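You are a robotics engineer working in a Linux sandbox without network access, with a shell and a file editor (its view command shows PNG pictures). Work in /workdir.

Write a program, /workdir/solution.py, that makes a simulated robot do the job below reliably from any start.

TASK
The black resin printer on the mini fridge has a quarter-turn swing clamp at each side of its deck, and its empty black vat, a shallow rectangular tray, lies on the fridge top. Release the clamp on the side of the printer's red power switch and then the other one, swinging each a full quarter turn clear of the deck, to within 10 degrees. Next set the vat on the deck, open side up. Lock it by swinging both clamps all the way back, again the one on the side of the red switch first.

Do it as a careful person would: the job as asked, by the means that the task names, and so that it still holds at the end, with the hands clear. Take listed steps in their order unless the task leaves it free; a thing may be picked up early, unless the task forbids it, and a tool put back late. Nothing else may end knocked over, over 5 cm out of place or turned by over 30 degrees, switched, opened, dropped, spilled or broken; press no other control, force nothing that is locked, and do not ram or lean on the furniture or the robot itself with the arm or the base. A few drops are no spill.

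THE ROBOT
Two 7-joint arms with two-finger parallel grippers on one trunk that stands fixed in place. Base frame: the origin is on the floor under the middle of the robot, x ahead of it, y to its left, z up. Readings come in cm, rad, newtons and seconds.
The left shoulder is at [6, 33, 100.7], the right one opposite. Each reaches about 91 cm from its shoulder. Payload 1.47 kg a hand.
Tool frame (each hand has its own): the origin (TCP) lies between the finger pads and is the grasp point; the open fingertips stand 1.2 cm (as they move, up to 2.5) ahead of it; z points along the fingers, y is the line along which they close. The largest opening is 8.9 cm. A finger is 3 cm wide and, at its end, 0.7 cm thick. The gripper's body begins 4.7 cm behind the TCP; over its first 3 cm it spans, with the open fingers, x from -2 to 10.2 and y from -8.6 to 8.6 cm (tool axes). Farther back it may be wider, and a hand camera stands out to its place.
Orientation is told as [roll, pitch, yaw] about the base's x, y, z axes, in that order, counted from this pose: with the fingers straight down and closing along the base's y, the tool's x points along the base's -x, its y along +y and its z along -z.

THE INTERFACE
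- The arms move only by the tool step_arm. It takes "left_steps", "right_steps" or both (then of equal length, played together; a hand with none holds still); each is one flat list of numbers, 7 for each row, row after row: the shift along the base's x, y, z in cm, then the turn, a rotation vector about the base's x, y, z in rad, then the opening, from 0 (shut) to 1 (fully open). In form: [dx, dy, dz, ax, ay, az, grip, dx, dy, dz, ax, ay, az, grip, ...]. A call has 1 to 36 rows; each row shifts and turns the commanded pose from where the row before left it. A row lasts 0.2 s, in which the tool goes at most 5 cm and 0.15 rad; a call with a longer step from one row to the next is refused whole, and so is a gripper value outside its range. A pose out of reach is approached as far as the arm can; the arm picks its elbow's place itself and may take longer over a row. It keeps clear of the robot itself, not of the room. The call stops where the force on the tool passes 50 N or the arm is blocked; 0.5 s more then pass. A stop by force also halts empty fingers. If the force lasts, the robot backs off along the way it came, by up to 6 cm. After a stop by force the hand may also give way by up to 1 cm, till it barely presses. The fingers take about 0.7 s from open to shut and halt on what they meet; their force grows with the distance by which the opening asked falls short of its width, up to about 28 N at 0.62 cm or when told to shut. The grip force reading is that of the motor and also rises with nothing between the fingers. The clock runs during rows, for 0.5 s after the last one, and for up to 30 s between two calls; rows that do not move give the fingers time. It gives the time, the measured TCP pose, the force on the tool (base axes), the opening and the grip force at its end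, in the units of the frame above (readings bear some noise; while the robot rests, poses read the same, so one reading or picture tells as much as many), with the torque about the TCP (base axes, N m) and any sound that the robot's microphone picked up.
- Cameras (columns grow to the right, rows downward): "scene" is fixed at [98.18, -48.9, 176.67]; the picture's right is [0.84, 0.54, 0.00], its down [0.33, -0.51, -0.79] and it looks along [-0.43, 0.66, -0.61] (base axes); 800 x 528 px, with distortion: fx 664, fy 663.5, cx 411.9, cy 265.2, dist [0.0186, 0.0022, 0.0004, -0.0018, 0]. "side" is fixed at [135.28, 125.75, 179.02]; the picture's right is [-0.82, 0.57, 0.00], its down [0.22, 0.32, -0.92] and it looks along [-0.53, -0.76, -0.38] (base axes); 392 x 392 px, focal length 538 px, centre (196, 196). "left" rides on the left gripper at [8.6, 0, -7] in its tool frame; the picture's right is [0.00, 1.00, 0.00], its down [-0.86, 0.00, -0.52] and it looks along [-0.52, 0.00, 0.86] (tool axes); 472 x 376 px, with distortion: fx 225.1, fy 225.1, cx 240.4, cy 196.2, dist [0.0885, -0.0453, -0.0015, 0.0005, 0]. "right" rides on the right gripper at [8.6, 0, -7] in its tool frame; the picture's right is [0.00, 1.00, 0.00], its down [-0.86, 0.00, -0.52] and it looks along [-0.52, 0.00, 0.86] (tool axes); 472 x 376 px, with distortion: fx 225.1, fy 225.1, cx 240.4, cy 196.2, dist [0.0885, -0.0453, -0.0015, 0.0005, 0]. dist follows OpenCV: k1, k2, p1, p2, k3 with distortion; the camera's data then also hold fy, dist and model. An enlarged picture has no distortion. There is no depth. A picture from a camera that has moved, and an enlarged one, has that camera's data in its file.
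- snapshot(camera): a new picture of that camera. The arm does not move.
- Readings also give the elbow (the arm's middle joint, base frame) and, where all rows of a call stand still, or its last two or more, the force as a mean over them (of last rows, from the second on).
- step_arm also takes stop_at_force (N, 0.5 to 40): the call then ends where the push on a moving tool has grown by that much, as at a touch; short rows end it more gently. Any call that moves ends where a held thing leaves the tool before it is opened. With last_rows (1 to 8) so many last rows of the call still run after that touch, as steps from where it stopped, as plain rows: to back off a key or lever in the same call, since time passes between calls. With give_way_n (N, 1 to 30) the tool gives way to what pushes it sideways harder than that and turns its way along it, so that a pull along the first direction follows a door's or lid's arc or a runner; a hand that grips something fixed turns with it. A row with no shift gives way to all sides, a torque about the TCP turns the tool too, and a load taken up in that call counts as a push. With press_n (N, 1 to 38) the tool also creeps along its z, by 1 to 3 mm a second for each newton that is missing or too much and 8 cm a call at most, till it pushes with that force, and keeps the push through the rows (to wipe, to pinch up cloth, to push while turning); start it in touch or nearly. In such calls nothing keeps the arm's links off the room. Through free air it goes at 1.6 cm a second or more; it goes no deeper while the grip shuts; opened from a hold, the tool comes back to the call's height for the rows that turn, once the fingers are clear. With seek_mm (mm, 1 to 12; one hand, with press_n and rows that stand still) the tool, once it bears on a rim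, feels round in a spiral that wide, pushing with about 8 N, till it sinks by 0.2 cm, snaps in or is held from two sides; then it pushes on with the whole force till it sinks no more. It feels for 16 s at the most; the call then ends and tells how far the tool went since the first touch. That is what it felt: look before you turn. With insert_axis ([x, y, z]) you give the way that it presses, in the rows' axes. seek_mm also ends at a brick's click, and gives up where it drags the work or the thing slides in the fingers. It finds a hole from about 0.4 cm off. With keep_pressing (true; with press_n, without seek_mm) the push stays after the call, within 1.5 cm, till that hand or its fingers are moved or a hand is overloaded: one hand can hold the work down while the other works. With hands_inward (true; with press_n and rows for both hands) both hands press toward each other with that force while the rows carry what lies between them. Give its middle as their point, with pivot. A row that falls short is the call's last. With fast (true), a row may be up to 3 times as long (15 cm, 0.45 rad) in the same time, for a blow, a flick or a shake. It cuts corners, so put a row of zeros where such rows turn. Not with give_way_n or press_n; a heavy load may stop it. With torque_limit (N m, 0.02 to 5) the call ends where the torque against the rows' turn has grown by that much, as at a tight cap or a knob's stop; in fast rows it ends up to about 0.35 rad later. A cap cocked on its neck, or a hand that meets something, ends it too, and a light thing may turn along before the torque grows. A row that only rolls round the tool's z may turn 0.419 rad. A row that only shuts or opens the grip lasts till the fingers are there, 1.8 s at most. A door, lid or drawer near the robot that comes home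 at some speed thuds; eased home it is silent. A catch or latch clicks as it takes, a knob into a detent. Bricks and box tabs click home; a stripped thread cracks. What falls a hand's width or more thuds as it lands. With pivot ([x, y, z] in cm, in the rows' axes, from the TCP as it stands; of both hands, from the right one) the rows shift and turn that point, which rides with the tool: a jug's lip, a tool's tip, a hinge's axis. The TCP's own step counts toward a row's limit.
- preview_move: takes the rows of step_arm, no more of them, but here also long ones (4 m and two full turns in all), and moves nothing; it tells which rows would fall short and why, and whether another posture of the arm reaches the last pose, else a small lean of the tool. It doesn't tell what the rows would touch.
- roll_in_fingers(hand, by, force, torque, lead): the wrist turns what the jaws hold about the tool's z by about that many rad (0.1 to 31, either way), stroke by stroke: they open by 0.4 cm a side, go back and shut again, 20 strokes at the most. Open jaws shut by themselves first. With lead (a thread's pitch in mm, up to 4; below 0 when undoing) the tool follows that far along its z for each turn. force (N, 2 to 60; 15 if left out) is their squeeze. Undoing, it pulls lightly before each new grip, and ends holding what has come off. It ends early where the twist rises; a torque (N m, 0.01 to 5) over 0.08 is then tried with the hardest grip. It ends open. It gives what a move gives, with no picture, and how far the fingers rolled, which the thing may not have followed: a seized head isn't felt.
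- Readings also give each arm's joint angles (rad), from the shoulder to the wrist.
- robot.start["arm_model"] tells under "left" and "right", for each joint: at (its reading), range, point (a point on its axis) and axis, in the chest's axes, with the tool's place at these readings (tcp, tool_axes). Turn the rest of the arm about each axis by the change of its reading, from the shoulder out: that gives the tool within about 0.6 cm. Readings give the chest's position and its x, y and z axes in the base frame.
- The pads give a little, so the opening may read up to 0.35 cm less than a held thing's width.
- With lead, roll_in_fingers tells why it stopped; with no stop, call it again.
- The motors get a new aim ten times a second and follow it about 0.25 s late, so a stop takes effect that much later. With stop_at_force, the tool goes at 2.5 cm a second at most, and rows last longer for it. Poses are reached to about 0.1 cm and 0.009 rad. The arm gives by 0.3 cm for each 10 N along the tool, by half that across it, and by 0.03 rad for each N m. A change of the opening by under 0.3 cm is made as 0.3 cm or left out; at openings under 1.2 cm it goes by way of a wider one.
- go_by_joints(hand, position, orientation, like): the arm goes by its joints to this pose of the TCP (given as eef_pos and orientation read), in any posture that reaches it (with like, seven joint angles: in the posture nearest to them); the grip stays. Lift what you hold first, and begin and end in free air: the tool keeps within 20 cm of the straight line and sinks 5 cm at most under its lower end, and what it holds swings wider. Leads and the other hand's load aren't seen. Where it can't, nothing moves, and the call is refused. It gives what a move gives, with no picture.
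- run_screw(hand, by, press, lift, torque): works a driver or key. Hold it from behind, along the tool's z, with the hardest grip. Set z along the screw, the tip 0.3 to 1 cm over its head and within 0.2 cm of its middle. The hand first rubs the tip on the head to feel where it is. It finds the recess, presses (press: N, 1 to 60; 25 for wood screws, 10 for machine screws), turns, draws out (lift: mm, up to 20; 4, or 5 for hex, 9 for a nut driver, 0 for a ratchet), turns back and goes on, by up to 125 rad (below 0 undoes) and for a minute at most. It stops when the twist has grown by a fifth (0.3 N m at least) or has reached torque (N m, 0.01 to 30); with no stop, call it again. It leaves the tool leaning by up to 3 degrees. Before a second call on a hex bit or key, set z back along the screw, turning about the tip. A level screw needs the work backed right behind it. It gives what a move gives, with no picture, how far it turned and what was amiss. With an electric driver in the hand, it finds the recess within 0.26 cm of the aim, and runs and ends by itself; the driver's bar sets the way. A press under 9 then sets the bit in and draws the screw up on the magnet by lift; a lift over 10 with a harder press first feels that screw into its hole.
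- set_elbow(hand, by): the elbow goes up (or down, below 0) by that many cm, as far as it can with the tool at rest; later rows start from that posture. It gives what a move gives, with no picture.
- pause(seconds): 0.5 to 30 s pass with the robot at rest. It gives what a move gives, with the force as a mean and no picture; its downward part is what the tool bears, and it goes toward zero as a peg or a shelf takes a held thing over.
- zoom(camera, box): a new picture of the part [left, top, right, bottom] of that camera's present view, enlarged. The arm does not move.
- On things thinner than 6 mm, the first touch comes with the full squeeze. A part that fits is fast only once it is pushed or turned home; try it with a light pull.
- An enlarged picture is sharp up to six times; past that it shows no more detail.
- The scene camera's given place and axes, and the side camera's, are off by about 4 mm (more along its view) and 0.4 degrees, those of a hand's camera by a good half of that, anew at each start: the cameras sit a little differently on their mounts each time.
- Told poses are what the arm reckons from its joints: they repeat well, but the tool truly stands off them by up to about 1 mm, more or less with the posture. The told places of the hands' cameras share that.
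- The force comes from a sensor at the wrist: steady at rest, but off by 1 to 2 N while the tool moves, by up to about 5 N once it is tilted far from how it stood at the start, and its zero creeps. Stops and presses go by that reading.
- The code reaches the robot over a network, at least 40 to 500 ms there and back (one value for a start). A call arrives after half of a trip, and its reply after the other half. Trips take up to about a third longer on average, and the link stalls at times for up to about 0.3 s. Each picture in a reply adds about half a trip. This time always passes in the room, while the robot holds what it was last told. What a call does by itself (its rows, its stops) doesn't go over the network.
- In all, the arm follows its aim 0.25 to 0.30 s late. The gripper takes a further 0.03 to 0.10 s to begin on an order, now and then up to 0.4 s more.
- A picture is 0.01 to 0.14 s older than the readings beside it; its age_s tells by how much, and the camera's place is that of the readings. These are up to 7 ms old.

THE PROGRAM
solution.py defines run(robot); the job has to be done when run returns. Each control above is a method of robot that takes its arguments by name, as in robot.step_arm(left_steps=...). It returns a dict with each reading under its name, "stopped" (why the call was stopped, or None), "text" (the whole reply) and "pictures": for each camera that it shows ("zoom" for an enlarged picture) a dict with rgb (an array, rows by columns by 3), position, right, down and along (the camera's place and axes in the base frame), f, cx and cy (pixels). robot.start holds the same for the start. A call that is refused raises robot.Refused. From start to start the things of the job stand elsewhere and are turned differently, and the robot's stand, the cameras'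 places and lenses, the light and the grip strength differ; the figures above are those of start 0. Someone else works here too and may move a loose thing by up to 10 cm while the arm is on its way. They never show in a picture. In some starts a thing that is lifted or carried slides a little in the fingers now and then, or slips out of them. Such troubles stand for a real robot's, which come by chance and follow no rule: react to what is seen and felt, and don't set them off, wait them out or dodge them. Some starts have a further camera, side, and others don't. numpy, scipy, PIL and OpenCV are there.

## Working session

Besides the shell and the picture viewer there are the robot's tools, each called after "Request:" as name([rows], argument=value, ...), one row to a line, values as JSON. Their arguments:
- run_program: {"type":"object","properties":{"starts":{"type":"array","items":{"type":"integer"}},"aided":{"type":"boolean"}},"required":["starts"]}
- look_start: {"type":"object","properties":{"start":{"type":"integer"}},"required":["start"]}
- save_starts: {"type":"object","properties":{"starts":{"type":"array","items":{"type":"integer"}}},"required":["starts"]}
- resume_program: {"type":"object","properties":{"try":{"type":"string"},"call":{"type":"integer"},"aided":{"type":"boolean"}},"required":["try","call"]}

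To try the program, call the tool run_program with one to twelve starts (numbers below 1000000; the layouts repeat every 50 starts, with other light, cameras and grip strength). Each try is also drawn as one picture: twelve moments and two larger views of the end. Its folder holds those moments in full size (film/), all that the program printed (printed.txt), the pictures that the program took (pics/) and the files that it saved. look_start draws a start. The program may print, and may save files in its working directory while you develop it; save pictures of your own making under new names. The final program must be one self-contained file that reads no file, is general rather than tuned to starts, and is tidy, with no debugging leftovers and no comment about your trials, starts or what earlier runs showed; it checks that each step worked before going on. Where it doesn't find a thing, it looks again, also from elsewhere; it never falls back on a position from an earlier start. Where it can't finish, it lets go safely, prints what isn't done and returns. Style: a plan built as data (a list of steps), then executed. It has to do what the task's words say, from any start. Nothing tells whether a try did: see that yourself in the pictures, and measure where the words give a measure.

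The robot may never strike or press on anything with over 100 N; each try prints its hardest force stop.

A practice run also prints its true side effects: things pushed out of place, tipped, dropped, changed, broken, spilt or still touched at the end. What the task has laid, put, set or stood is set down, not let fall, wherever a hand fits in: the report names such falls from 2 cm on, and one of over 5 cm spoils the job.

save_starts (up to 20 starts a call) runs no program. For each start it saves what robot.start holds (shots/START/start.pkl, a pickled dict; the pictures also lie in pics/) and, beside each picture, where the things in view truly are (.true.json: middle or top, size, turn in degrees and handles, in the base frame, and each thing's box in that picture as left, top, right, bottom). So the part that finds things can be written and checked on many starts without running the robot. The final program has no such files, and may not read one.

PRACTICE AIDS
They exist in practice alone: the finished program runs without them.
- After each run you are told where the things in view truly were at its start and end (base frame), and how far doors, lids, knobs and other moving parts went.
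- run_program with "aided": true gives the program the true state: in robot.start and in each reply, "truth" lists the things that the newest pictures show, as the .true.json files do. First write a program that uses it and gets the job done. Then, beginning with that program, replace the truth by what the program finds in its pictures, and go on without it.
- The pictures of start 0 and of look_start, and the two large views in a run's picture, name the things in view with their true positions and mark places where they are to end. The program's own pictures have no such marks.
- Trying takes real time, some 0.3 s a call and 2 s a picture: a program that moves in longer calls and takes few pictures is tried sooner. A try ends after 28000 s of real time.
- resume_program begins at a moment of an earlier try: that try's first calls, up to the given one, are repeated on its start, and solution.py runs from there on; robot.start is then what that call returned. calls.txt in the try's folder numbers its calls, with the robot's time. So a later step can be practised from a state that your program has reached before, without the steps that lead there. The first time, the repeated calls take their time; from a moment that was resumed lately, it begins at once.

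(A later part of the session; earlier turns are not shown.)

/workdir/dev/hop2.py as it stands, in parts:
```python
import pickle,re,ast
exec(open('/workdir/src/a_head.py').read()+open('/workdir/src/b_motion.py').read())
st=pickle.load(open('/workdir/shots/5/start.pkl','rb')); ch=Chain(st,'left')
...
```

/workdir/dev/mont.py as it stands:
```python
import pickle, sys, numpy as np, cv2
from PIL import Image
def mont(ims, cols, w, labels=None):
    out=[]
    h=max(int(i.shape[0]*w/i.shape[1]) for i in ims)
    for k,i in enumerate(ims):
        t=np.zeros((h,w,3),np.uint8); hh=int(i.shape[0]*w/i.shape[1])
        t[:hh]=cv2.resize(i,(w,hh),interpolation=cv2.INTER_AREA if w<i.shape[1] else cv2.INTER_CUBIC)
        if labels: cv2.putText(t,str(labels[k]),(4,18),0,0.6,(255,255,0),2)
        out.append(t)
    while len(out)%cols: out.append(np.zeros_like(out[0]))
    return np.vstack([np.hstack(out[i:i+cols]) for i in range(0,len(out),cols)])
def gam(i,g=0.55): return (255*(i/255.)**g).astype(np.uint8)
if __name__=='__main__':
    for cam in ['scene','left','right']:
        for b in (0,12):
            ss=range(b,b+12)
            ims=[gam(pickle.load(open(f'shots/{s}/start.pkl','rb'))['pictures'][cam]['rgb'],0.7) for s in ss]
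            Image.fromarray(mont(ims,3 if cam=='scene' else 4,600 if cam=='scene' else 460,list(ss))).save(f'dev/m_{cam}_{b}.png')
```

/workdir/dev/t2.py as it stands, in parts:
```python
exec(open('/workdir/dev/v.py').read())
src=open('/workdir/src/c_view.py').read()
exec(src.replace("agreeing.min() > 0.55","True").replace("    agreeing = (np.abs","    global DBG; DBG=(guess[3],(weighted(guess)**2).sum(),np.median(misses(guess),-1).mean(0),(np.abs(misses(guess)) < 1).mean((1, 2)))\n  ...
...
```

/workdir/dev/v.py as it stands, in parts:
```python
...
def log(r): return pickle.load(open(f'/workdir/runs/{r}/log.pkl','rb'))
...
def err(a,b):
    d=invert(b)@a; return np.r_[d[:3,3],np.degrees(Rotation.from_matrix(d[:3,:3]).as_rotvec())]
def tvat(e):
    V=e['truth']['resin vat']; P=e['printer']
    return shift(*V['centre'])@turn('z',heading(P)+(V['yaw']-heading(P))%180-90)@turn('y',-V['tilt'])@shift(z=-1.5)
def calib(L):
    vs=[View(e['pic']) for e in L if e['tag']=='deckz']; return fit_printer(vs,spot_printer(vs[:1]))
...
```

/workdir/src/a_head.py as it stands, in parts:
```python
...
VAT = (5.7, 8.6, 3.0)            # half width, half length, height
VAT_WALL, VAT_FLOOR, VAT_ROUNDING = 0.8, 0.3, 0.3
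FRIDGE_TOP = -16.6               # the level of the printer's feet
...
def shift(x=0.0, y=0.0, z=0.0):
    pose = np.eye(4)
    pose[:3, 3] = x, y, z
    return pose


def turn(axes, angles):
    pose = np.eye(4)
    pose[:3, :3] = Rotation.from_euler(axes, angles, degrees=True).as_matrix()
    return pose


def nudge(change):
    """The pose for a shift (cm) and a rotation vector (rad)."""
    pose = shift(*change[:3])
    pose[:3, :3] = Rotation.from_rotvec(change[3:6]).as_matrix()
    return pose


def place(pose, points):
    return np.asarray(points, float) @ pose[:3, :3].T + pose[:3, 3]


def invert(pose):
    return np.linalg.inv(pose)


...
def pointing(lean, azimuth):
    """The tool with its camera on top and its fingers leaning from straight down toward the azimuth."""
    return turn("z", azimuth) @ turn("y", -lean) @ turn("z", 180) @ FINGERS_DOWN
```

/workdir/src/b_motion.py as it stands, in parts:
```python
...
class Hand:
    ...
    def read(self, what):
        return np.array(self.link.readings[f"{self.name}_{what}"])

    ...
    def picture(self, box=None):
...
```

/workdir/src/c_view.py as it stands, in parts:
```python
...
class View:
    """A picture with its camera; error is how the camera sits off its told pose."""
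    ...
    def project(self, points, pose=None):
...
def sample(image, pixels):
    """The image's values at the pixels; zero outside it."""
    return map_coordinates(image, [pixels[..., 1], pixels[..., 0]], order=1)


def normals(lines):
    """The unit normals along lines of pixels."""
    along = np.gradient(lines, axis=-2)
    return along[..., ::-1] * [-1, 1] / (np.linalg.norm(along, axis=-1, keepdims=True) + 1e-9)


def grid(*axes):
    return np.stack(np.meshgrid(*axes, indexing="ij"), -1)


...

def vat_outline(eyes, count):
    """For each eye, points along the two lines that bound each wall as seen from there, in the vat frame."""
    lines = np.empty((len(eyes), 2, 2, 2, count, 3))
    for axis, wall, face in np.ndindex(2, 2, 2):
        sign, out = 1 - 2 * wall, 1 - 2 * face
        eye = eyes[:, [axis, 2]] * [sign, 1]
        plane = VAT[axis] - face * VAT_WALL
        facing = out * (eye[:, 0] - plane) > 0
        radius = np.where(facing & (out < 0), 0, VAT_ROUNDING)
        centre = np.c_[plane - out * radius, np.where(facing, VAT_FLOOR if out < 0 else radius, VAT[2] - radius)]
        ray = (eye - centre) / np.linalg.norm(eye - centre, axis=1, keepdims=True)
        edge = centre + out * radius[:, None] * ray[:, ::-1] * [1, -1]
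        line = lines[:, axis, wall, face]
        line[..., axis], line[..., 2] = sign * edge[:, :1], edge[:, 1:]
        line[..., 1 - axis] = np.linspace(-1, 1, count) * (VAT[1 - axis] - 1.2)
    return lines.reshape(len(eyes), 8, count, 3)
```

View /workdir/dev/a.png

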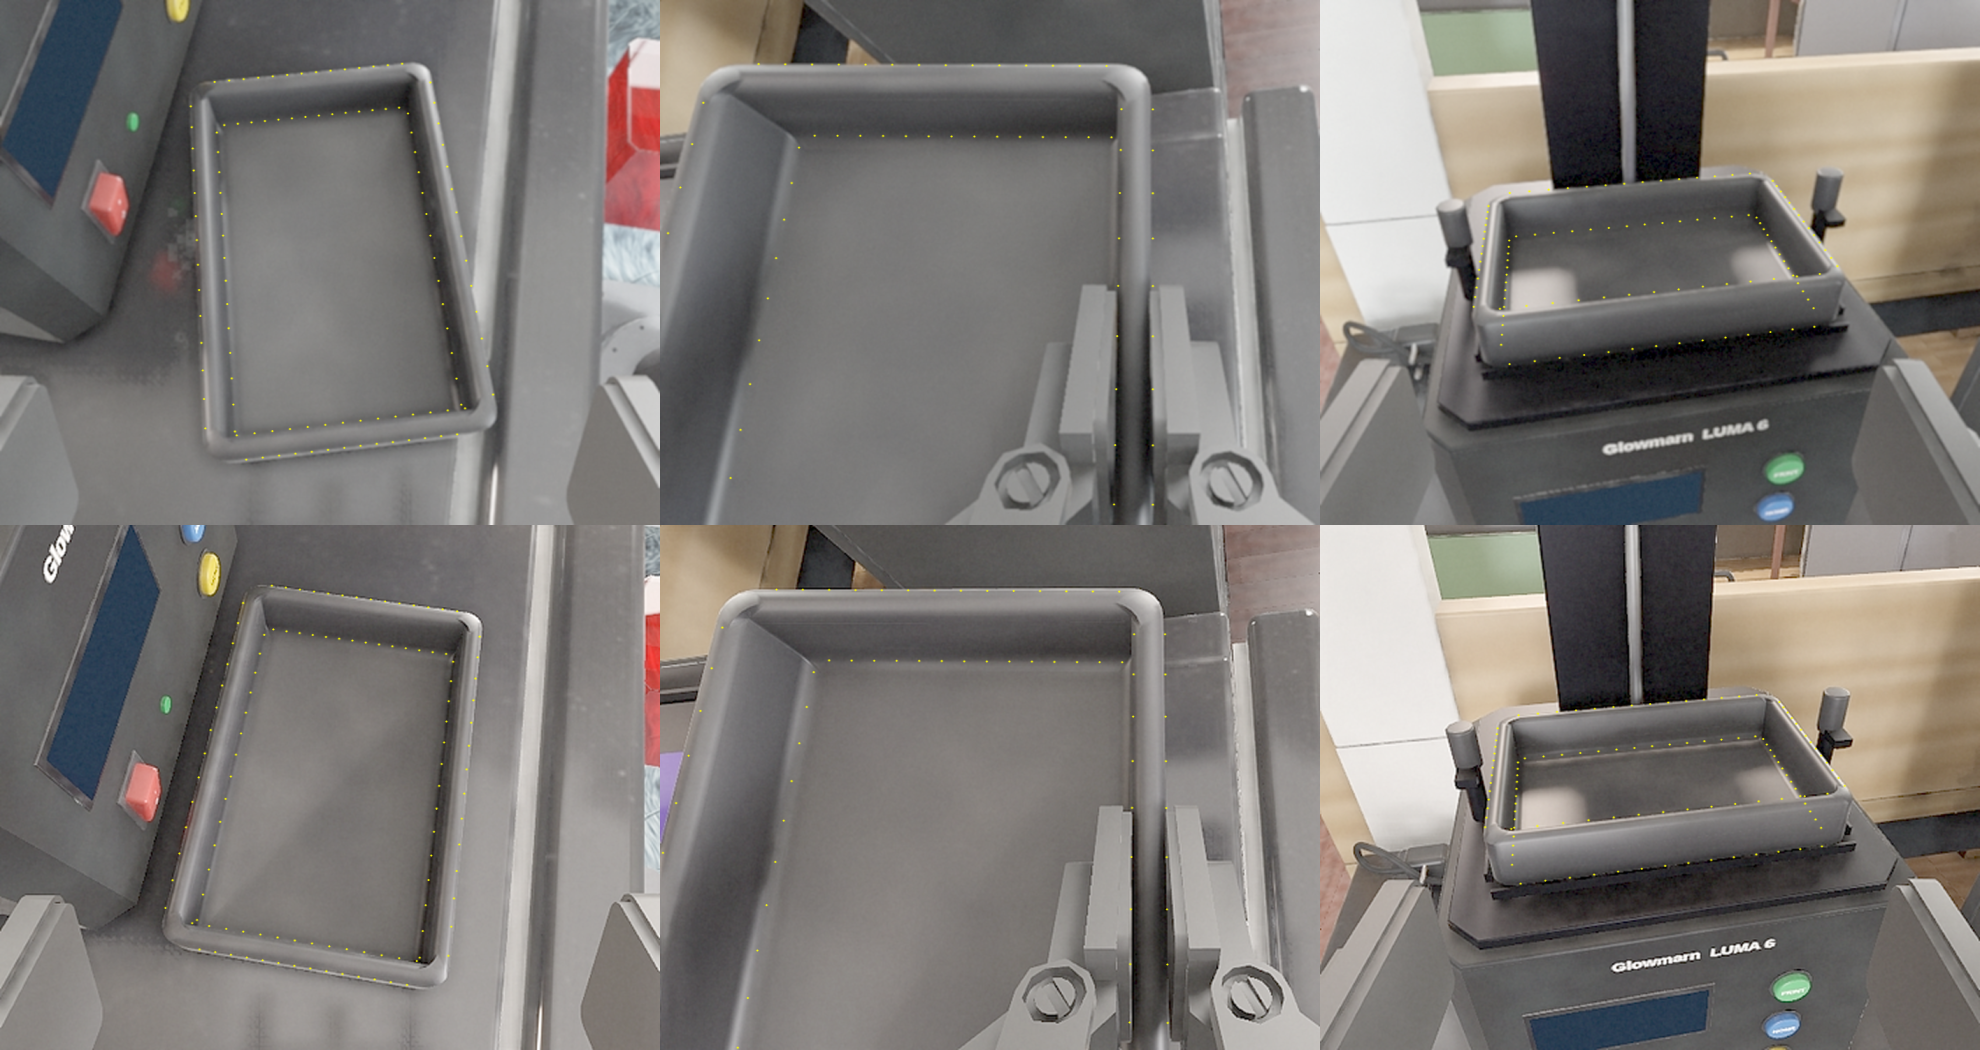

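```bash
cd /workdir && cat >> src/c_view.py <<'E'


def vat_match(views, poses, blur, count=16):
    """How well edges in the views bear out each pose of the vat, from 0 to 1; blur is in cm."""
    total = 0
    for view in views:
        eye = view.pose[:3, 3]
        sigma = max(0.8, blur * view.focal[0] / np.linalg.norm(poses[:, :3, 3].mean(0) - eye))
        shade = np.log(view.rgb.mean(2) + 12)
        slopes = [sigma * gaussian_filter(shade, sigma, order=order) for order in ((0, 1), (1, 0))]
        parts = []
        for batch in np.array_split(poses, len(poses) // 4000 + 1):
            axes, origins = batch[:, :3, :3], batch[:, :3, 3]
            outline = vat_outline(np.einsum("nij,ni->nj", axes, eye - origins), count)
            points = outline.reshape(len(batch), -1, 3) @ axes.transpose(0, 2, 1) + origins[:, None]
            lines = view.project(points).reshape(len(batch), 8, count, 2)
            across = normals(lines)
            step = sample(slopes[0], lines) * across[..., 0] + sample(slopes[1], lines) * across[..., 1]
            step = np.abs(step.reshape(len(batch), -1, count // 4).mean(2))
            parts.append((step / (step + 0.04)).mean(1))
        total += np.concatenate(parts)
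    return total / len(views)


def fit_vat(views, guess, spread):
    """The vat's pose near the guess, and its match; spread is in cm and degrees along the vat's axes."""
    chance = np.random.default_rng(0)
    spread = np.r_[spread[:3], np.radians(spread[3:])]
    middle, scatter = np.zeros(6), np.diag(spread ** 2)
    for blur in np.geomspace(0.25, 0.04, 9):
        changes = chance.multivariate_normal(middle, scatter, 500)
        merit = vat_match(views, guess @ nudge(changes), blur) - 0.004 * ((changes / spread) ** 2).sum(1)
        best = changes[np.argsort(merit)[-25:]]
        middle, scatter = best.mean(0), 1.5 * np.cov(best.T) + 0.1 * scatter
    pose = guess @ nudge(middle)
    return pose, vat_match(views, pose[None], 0.1)[0]


def search_vat(views, frame, xs, ys, yaws, spread):
    """The best pose of the vat on a level of the frame, and its match."""
    places = grid(xs, ys, [0], [0], [0], np.radians(yaws)).reshape(-1, 6)
    merit = vat_match(views, frame @ nudge(places), 0.3, 8)
    found = []
    for _ in range(5):
        best = places[merit.argmax()]
        found.append(fit_vat(views, frame @ nudge(best), spread))
        merit[np.linalg.norm((places - best) * [1, 1, 0, 0, 0, 8], axis=1) < 1.3] = 0
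    return max(found, key=lambda fit: fit[1])
E
python3 - <<'E'
s=open('/workdir/src/a_head.py').read()
s=s.replace('''    """The pose for a shift (cm) and a rotation vector (rad)."""
    pose = shift(*change[:3])
    pose[:3, :3] = Rotation.from_rotvec(change[3:6]).as_matrix()
    return pose''','''    """The pose for a shift (cm) and a rotation vector (rad), or the poses for many."""
    pose = np.tile(np.eye(4), change.shape[:-1] + (1, 1))
    pose[..., :3, 3], pose[..., :3, :3] = change[..., :3], Rotation.from_rotvec(change[..., 3:6]).as_matrix()
    return pose''')
open('/workdir/src/a_head.py','w').write(s)
E
cat > dev/t5.py <<'E'
exec(open('/workdir/dev/v.py').read())
RS=('012_start7','012_start28','019_start0','019_start3','019_start5','019_start11')
LY=[0.4,0.4,0.05,0.2,0.2,3]
for r in RS:
    L=log(r); P,ce=calib(L); print(r); V=lambda t:[(View(e['pic'],ce),e) for e in L if e['tag']==t]
    v,e=V('vat')[0]; t=time.time(); p,m=search_vat([v],P@shift(z=FRIDGE_TOP),np.arange(-27,-14,.5),np.arange(-19,21,.5),np.arange(-90,90,5),LY); print(' wide',err(p,tvat(e)),'%.2f %.1fs'%(m,time.time()-t))
    v,e=V('vatz')[1]; p,m=fit_vat([v],p,LY); print(' zoom',err(p,tvat(e)),'%.2f'%m)
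    for v,e in V('above'): p2,m=fit_vat([v],p,LY); print(' above',err(p2,tvat(e)),'%.2f'%m)
    if r.endswith('11'): continue
    G=shift(VAT_WALL/2-VAT[0],0,3.6)@pointing(47,-90)
    for v,e in V('heldz')[1:]+V('held')[2:5]:
        g=e['tool']@invert(G); p,m=fit_vat([v],g,[0.08,0.6,0.6,3,0.5,0.4]); c=place(invert(g),e['truth']['resin vat']['centre'])-[0,0,1.5]
        print(' '+e['tag'],err(p@shift(z=1.5),g@shift(z=1.5)),c,'%.2f'%m)
    S=V('seated')
    for vs in ([S[0][0]],[S[1][0]],[S[0][0],S[1][0]]) if S else ():
        p,m=fit_vat(vs,P,[0.5,0.5,0.3,1.5,2,3]); print(' seated',err(p,tvat(S[0][1])),'%.2f'%m)
E
python3 dev/t5.py
```

```text
012_start7
 wide [ 0.01  0.08  0.02  0.06 -0.04  0.08] 0.75 3.5s
 zoom [ 0.04  0.07  0.04 -0.03 -0.06 -0.2 ] 0.75
 above [-0.07  0.11  0.06 -0.04 -0.07  0.43] 0.53
 heldz [ 0.02 -0.14  0.11  2.48 -0.12 -0.12] [-0.04 -0.02 -0.03] 0.45
 held [-0.01 -0.52 -0.74  0.72  0.19 -0.37] [-0.04 -0.02 -0.03] 0.49
 held [ 0.03 -0.05  0.2   1.8  -0.01 -0.16] [ 0.06 -0.06  0.04] 0.50
 held [ 0.03 -0.47 -0.05  4.77 -0.51  0.23] [-0.04  0.01  0.04] 0.51
 seated [0.01 0.08 0.06 0.06 0.23 0.25] 0.80
 seated [ 0.44 -0.06 -0.44 -0.25  0.24 -0.04] 0.78
 seated [ 0.01  0.05 -0.05  0.13  0.44  0.29] 0.77
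012_start28
 wide [-0.37 -0.11  0.   -0.03  0.02 -0.48] 0.69 2.4s
 zoom [-0.06 -0.01  0.07 -0.12  0.04 -0.28] 0.76
 above [-0.11  0.06  0.08 -0.18 -0.03  0.33] 0.52
 heldz [-0.07 -0.18  0.25  2.66 -0.16  0.02] [-0.   -0.02 -0.04] 0.46
 held [-0.02 -0.29 -0.16  0.16 -0.3  -0.29] [-0.   -0.02 -0.04] 0.52
 held [-0.09  0.07 -0.07 -2.04 -0.15 -0.02] [ 0.02  0.   -0.19] 0.50
 held [-0.08 -0.29 -0.1   1.62 -0.44 -0.08] [ 0.04  0.01 -0.21] 0.51
 seated [ 0.04  0.03  0.19  0.03 -1.34  0.01] 0.75
 seated [ 0.18 -0.24 -0.25 -0.35  0.9  -0.58] 0.73
 seated [-0.   -0.05  0.06 -0.23 -0.27 -0.22] 0.68
019_start0
 wide [ 0.04  0.18  0.02  0.04 -0.02 -0.64] 0.69 1.9s
 zoom [ 0.04  0.11  0.07 -0.1  -0.07  0.11] 0.75
 above [-0.    0.14  0.1  -0.06 -0.11  0.43] 0.53
 above [ 0.08  0.07  0.15 -0.09 -0.25 -0.44] 0.49
 heldz [ 0.01 -0.08  0.35  3.46 -0.02  0.28] [-0.02  0.02 -0.  ] 0.45
 held [ 0.02 -0.08  0.29  2.68 -0.05  0.1 ] [-0.02  0.02 -0.  ] 0.48
 held [ 0.    0.01  0.28  2.59 -0.08  0.12] [0.05 0.04 0.01] 0.46
 held [0.04 0.11 0.28 2.7  0.06 0.1 ] [ 0.02  0.06 -0.  ] 0.44
 seated [-0.11  0.11  0.21  0.3   0.03  0.55] 0.73
 seated [-0.17  0.68  0.02 -0.77  0.27  0.14] 0.68
 seated [-0.14 -0.01  0.01 -0.15  0.37  0.48] 0.68
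019_start3
 wide [ 0.02  0.12  0.04 -0.04 -0.11  0.21] 0.78 1.8s
 zoom [-0.1   0.09  0.06 -0.1  -0.08  0.01] 0.72
 above [ 0.02  0.08  0.08 -0.13 -0.16  0.71] 0.58
 above [-0.03  0.06  0.07 -0.05 -0.1   0.33] 0.57
 heldz [-0.06  0.07  0.26  1.47 -0.19  0.03] [-0.01  0.06  0.  ] 0.48
 held [-0.03  0.03  0.17  1.   -0.13 -0.04] [-0.01  0.06  0.  ] 0.48
 held [-0.04 -0.08  0.2   2.28 -0.23  0.07] [-0.02 -0.02  0.02] 0.51
 held [ 0.02 -0.52 -0.09  5.2  -0.04 -0.11] [-0.03  0.   -0.05] 0.50
 seated [-0.05  0.02  0.14 -0.38  0.4   0.04] 0.78
 seated [ 0.24 -0.29 -0.33 -0.12  0.32  0.07] 0.71
 seated [-0.04 -0.01  0.06 -0.28 -0.56  0.07] 0.73
019_start5
 wide [-0.15  0.05  0.03 -0.11  0.04 -0.97] 0.77 1.7s
 zoom [-0.18  0.14  0.09 -0.36  0.06 -1.11] 0.77
 above [ 0.07  0.2   0.07 -0.38  0.07 -0.58] 0.57
 above [ 0.08  0.01  0.1  -0.34  0.05 -0.51] 0.57
 heldz [-0.   -0.15 -0.13  1.45  0.01 -0.22] [-0.03  0.1  -0.02] 0.48
 held [ 0.05 -0.38 -0.25  3.18 -0.22 -0.24] [-0.03  0.1  -0.02] 0.51
 held [ 0.02 -0.32 -0.67  0.54  0.07 -0.68] [-0.07 -0.05 -0.63] 0.52
 held [ 0.03 -0.33 -0.68  1.65  0.   -0.45] [-0.03  0.   -0.58] 0.55
019_start11
 wide [-0.22 -0.12  0.02 -0.06 -0.01 -0.33] 0.76 1.7s
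 zoom [-0.2  -0.21  0.   -0.05 -0.02 -0.78] 0.70
 above [-0.12  0.15  0.06 -0.03 -0.07 -0.29] 0.49
 above [-0.05 -0.01  0.05 -0.02 -0.13 -0.65] 0.53
```

```bash
cd /workdir && cat > dev/t6.py <<'E'
exec(open('/workdir/dev/v.py').read())
G=shift(VAT_WALL/2-VAT[0],0,3.6)@pointing(47,-90)
rows=[]
for r in ('012_start7','012_start28','019_start0','019_start3','019_start5'):
    L=log(r); P,ce=calib(L)
    for e in [e for e in L if e['tag']=='heldz']:
        v=View(e['pic'],ce); g=e['tool']@invert(G); g=g@shift(0,*(place(invert(g),e['truth']['resin vat']['centre'])-[0,0,1.5])[1:2])
        o=vat_outline(place(invert(g),v.pose[:3,3])[None],60)[0]; px=v.project(place(g,o)); n=normals(px)
        strips=[]
        for k,rg in((0,slice(0,24)),(1,slice(0,36)),(6,slice(0,60)),(7,slice(0,60)),(2,slice(0,16)),(3,slice(0,16))):
            s=np.linspace(-16,16,129); im=sample(v.rgb.mean(2),px[k,rg,None]+s[:,None]*n[k,rg,None]).mean(0)
            t=np.full((90,129*2,3),255,np.uint8); y=85-80*(np.log(im+12)-np.log(im+12).min())/1.0
            cv2.line(t,(128,0),(128,90),(255,0,0),1); cv2.line(t,(0,0),(0,90),(0,0,0),1); cv2.polylines(t,[np.c_[np.arange(129)*2,y].astype(np.int32)],False,(0,0,0),1,cv2.LINE_AA); strips.append(t)
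        rows.append(np.hstack(strips))
Image.fromarray(np.vstack(rows)).save('dev/a.png')
E
python3 dev/t6.py
```

```text
(no output)
```

View /workdir/dev/a.png

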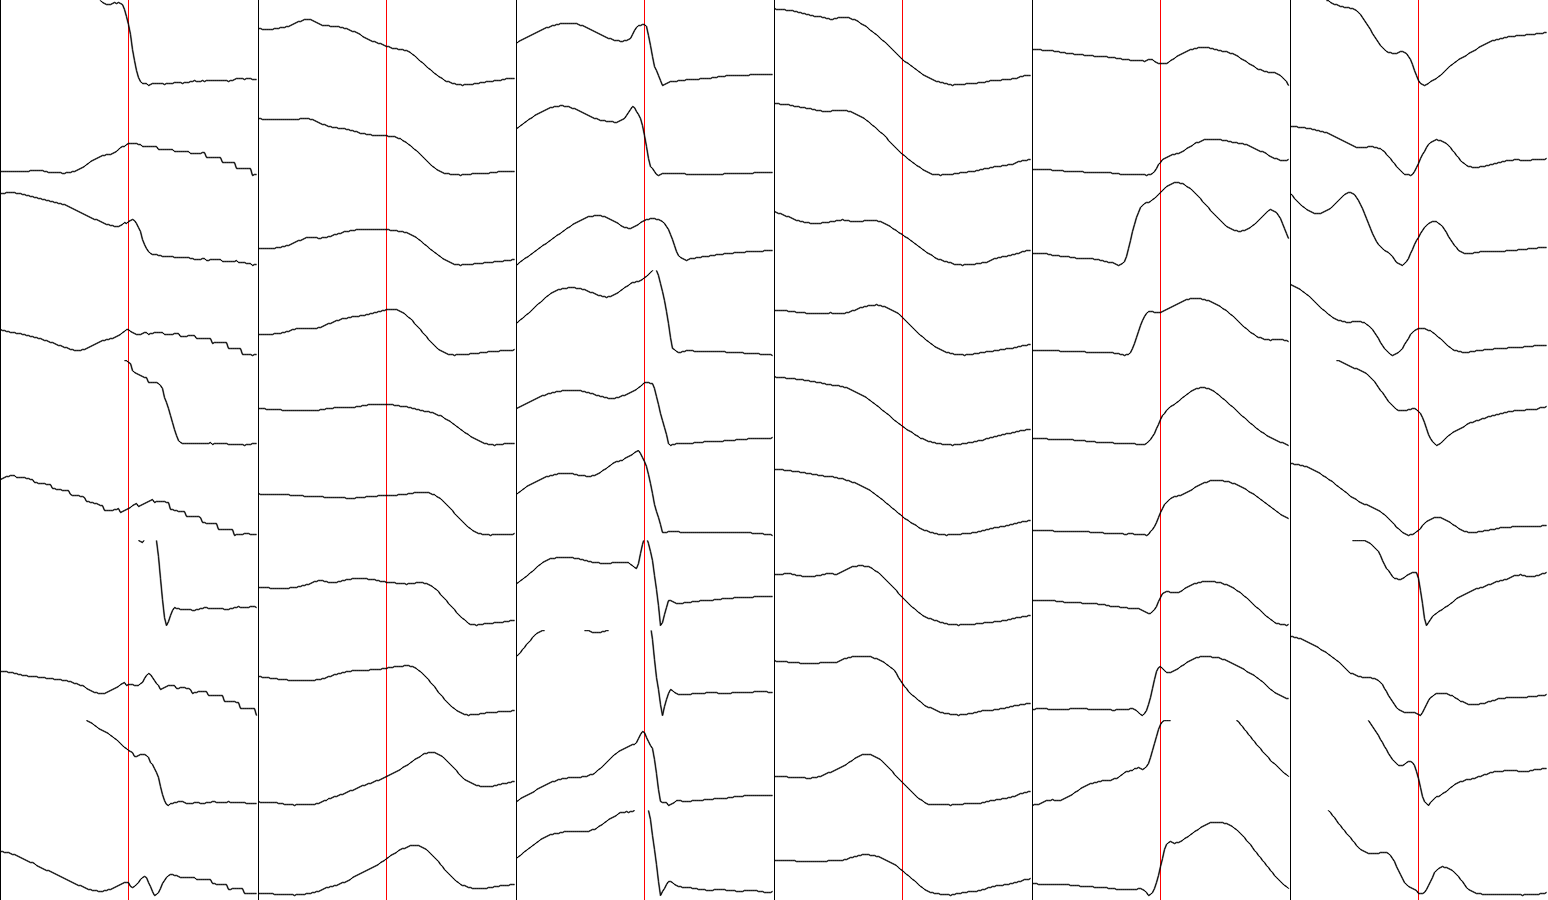

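```bash
cd /workdir && python3 - <<'E'
s=open('/workdir/src/c_view.py').read()
a=s.index("def vat_match"); b=s.index("def search_vat")
s=s[:a]+'''def vat_lines(view, poses, count):
    """The vat's outline at each pose, in its own frame and in the picture."""
    axes, origins = poses[:, :3, :3], poses[:, :3, 3]
    outline = vat_outline(np.einsum("nij,ni->nj", axes, view.pose[:3, 3] - origins), count)
    points = outline.reshape(len(poses), -1, 3) @ axes.transpose(0, 2, 1) + origins[:, None]
    return outline, view.project(points).reshape(len(poses), 8, count, 2)


def edge_match(view, poses, blur, count):
    """How clearly the view shows an edge along each quarter of each line, from 0 to 1; blur is in cm."""
    sigma = max(0.8, blur * view.focal[0] / np.linalg.norm(poses[:, :3, 3].mean(0) - view.pose[:3, 3]))
    shade = np.log(view.rgb.mean(2) + 12)
    slopes = [sigma * gaussian_filter(shade, sigma, order=order) for order in ((0, 1), (1, 0))]
    steps = []
    for batch in np.array_split(poses, len(poses) // 4000 + 1):
        lines = vat_lines(view, batch, count)[1]
        across = normals(lines)
        step = sample(slopes[0], lines) * across[..., 0] + sample(slopes[1], lines) * across[..., 1]
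        steps.append(np.abs(step.reshape(len(batch), 8, 4, -1).mean(3)))
    return np.concatenate(steps) / (np.concatenate(steps) + G0)


def fit_vat(views, guess, spread, held=False):
    """The vat's pose near the guess, and its match; spread is in cm and degrees along the vat's axes."""
    trust = []
    for view in views:
        (outline,), (lines,) = vat_lines(view, guess[None], 24)
        x, y, z = np.moveaxis(outline, -1, 0)
        shown = ((lines > 6) & (lines < np.array(view.rgb.shape[1::-1]) - 7)).all(-1) & ~(held & (x < 0) & (y > -3.6))
        trust.append((shown * np.where(z > VAT[2] / 2, 1, LOW)).reshape(8, 4, -1).min(2))

    def match(poses, blur):
        return sum((edge_match(view, poses, blur, 24) * weights).sum((1, 2))
                   for view, weights in zip(views, trust)) / max(np.sum(trust), 4)

    chance = np.random.default_rng(0)
    spread = np.r_[spread[:3], np.radians(spread[3:])]
    middle, scatter = np.zeros(6), np.diag(spread ** 2)
    for blur in np.geomspace(0.25, 0.03, 10):
        changes = chance.multivariate_normal(middle, scatter, 400)
        merit = match(guess @ nudge(changes), blur) - PRIOR * ((changes / spread) ** 2).sum(1)
        best = changes[np.argsort(merit)[-25:]]
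        middle, scatter = best.mean(0), 1.5 * np.cov(best.T) + 0.1 * scatter
    pose = guess @ nudge(middle)
    return pose, match(pose[None], 0.08)[0]


'''+s[b:].replace("vat_match(views, frame @ nudge(places), 0.3, 8)","sum(edge_match(view, frame @ nudge(places), 0.3, 8).mean((1, 2)) for view in views)")
open('/workdir/src/c_view.py','w').write(s)
E
cat > dev/t5.py <<'E'
exec(open('/workdir/dev/v.py').read())
RS=('012_start7','012_start28','019_start0','019_start3','019_start5','019_start11')
LY=[0.4,0.4,0.03,0.2,0.2,3]; G=shift(VAT_WALL/2-VAT[0],0,3.6)@pointing(47,-90)
D=[(r,log(r)) for r in RS]; D=[(r,L,*calib(L)) for r,L in D]
rng=np.random.default_rng(1)
for G0,LOW,PRIOR,VAT_ROUNDING in eval(sys.argv[1]):
  O={}
  def add(k,x,m): O.setdefault(k,[]).append(np.r_[x,m])
  for r,L,P,ce in D:
    V=lambda t:[(View(e['pic'],ce),e) for e in L if e['tag']==t]
    jit=lambda:shift(*rng.normal(0,.25,2))@turn('z',rng.normal(0,1.5))
    v,e=V('vatz')[1]; p,m=fit_vat([v],tvat(e)@jit(),LY); add('zoom',err(p,tvat(e)),m)
    for v,e in V('above'): p2,m=fit_vat([v],tvat(e)@jit(),LY); add('above',err(p2,tvat(e)),m)
    if r.endswith('11'): continue
    HS=[0.08,0.5,0.5,1.0,0.4,0.4]
    for tag,idx in(('heldz',[1]),('held',[2,3,4])):
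      H=V(tag); v,e=H[0]; g=e['tool']@invert(G); c0=place(invert(g),e['truth']['resin vat']['centre'])
      p,m=fit_vat([v],g,[0.08,0.4,0.03,0.1,0.1,0.4],True); add('grasp',err(p,g)-np.r_[c0-[0,0,1.5],0,0,0],m)
      p0,m=fit_vat([v],g,HS,True); ref=invert(g)@p0
      for i in idx:
        v,e=H[i]; g=e['tool']@invert(G)@ref; p,m=fit_vat([v],g,HS,True); c=place(invert(e['tool']@invert(G)),e['truth']['resin vat']['centre'])-c0
        add(tag,err(p,g)-np.r_[c,0,0,0],m)
    S=V('seated')
    for k,vs in (('seat1',[S[0][0]]),('seat2',[S[0][0],S[1][0]])) if S else ():
        p,m=fit_vat(vs,P@jit(),[0.5,0.5,0.3,1.5,2,3]); add(k,err(p,tvat(S[0][1])),m)
  print(G0,LOW,PRIOR,VAT_ROUNDING)
  for k,x in O.items(): print('  ',k.ljust(6),np.mean(x,0),'max',np.abs(x).max(0)[:6],'%.2f'%np.min(x,0)[6])
E
python3 dev/t5.py "[(0.04,0.3,0.004,0.3),(0.08,0.3,0.004,0.3)]" > /tmp/a.txt & python3 dev/t5.py "[(0.04,0.05,0.004,0.3),(0.04,0.3,0.004,0.38)]"; wait; cat /tmp/a.txt
```

```text
0.04 0.05 0.004 0.3
   zoom   [-0.08  0.1   0.01 -0.15 -0.01 -0.09  0.76] max [0.18 0.47 0.03 0.24 0.05 0.4 ] 0.71
   above  [ 0.01  0.02  0.02 -0.04 -0.08 -0.25  0.74] max [0.22 0.57 0.06 0.12 0.3  1.27] 0.68
   grasp  [-0.01  0.07  0.03 -0.02 -0.02 -0.19  0.81] max [0.16 0.59 0.1  0.08 0.07 0.55] 0.71
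   heldz  [-0.03 -0.47 -0.5   0.19 -0.03  0.13  0.83] max [0.08 0.64 0.79 0.33 0.15 0.3 ] 0.79
   held   [ 0.    0.3  -0.12 -0.14 -0.05  0.06  0.79] max [0.14 0.77 0.76 1.46 0.22 0.37] 0.73
   seat1  [-0.03  0.28  0.18  0.36 -0.22  0.21  0.83] max [0.1  0.77 0.26 0.43 0.9  0.54] 0.82
   seat2  [ 0.03  0.46 -0.06 -0.2  -1.15  0.27  0.77] max [0.08 0.65 0.1  0.4  2.03 0.49] 0.74
0.04 0.3 0.004 0.38
   zoom   [-0.09  0.08  0.02 -0.16 -0.01 -0.2   0.73] max [0.19 0.43 0.04 0.25 0.1  0.96] 0.68
   above  [ 0.03  0.04  0.02  0.01 -0.06 -0.2   0.68] max [0.26 0.56 0.04 0.05 0.1  0.83] 0.60
   grasp  [-0.   -0.04  0.03 -0.02 -0.03 -0.14  0.77] max [0.16 0.37 0.11 0.06 0.08 0.39] 0.62
   heldz  [-0.03 -0.02 -0.04  0.29 -0.24  0.28  0.81] max [0.09 0.24 0.36 0.71 0.46 0.48] 0.77
   held   [-0.01  0.15 -0.08 -0.03 -0.04  0.13  0.75] max [0.15 0.67 0.44 1.06 0.48 0.71] 0.60
   seat1  [-0.06  0.15  0.29  0.45  0.15  0.19  0.8 ] max [0.09 0.19 0.37 0.65 0.53 0.55] 0.78
   seat2  [ 0.13  0.4  -0.1  -0.35 -0.25  0.16  0.73] max [0.26 0.62 0.24 0.97 0.8  0.6 ] 0.70
0.04 0.3 0.004 0.3
   zoom   [-0.09  0.11  0.01 -0.12  0.   -0.22  0.74] max [0.18 0.47 0.03 0.2  0.12 0.97] 0.67
   above  [ 0.    0.07  0.02  0.02 -0.08  0.08  0.69] max [0.24 0.58 0.04 0.05 0.14 0.74] 0.63
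   grasp  [-0.01  0.02  0.03 -0.01 -0.02 -0.13  0.78] max [0.16 0.64 0.09 0.03 0.05 0.43] 0.64
   heldz  [-0.03  0.   -0.01  0.22 -0.17  0.21  0.81] max [0.07 0.04 0.09 0.49 0.36 0.39] 0.77
   held   [ 0.01  0.18 -0.06  0.12 -0.02  0.03  0.75] max [0.15 0.72 0.46 0.95 0.19 0.29] 0.69
   seat1  [-0.05  0.1   0.19  0.22  0.04  0.2   0.81] max [0.09 0.14 0.24 0.36 0.56 0.6 ] 0.79
   seat2  [ 0.    0.32  0.01  0.03 -0.41  0.25  0.74] max [0.05 0.62 0.04 0.21 0.58 0.43] 0.71
0.08 0.3 0.004 0.3
   zoom   [-0.07  0.1   0.02 -0.15 -0.03 -0.06  0.6 ] max [0.18 0.47 0.03 0.24 0.09 0.6 ] 0.52
   above  [-0.01  0.05  0.02 -0.02 -0.08 -0.09  0.56] max [0.14 0.58 0.04 0.08 0.17 0.67] 0.47
   grasp  [-0.01  0.02  0.03 -0.02 -0.02 -0.16  0.66] max [0.17 0.62 0.11 0.07 0.06 0.48] 0.49
   heldz  [-0.02 -0.05 -0.09  0.32 -0.2   0.23  0.69] max [0.07 0.26 0.4  0.57 0.48 0.4 ] 0.64
   held   [-0.    0.19 -0.05  0.05 -0.06  0.06  0.63] max [0.1  0.74 0.45 1.06 0.21 0.45] 0.54
   seat1  [-0.06  0.12  0.21  0.28  0.17  0.19  0.69] max [0.09 0.15 0.28 0.46 0.45 0.55] 0.66
   seat2  [ 0.13  0.41 -0.13 -0.28 -0.29  0.17  0.6 ] max [0.25 0.63 0.27 0.77 0.76 0.48] 0.56
```

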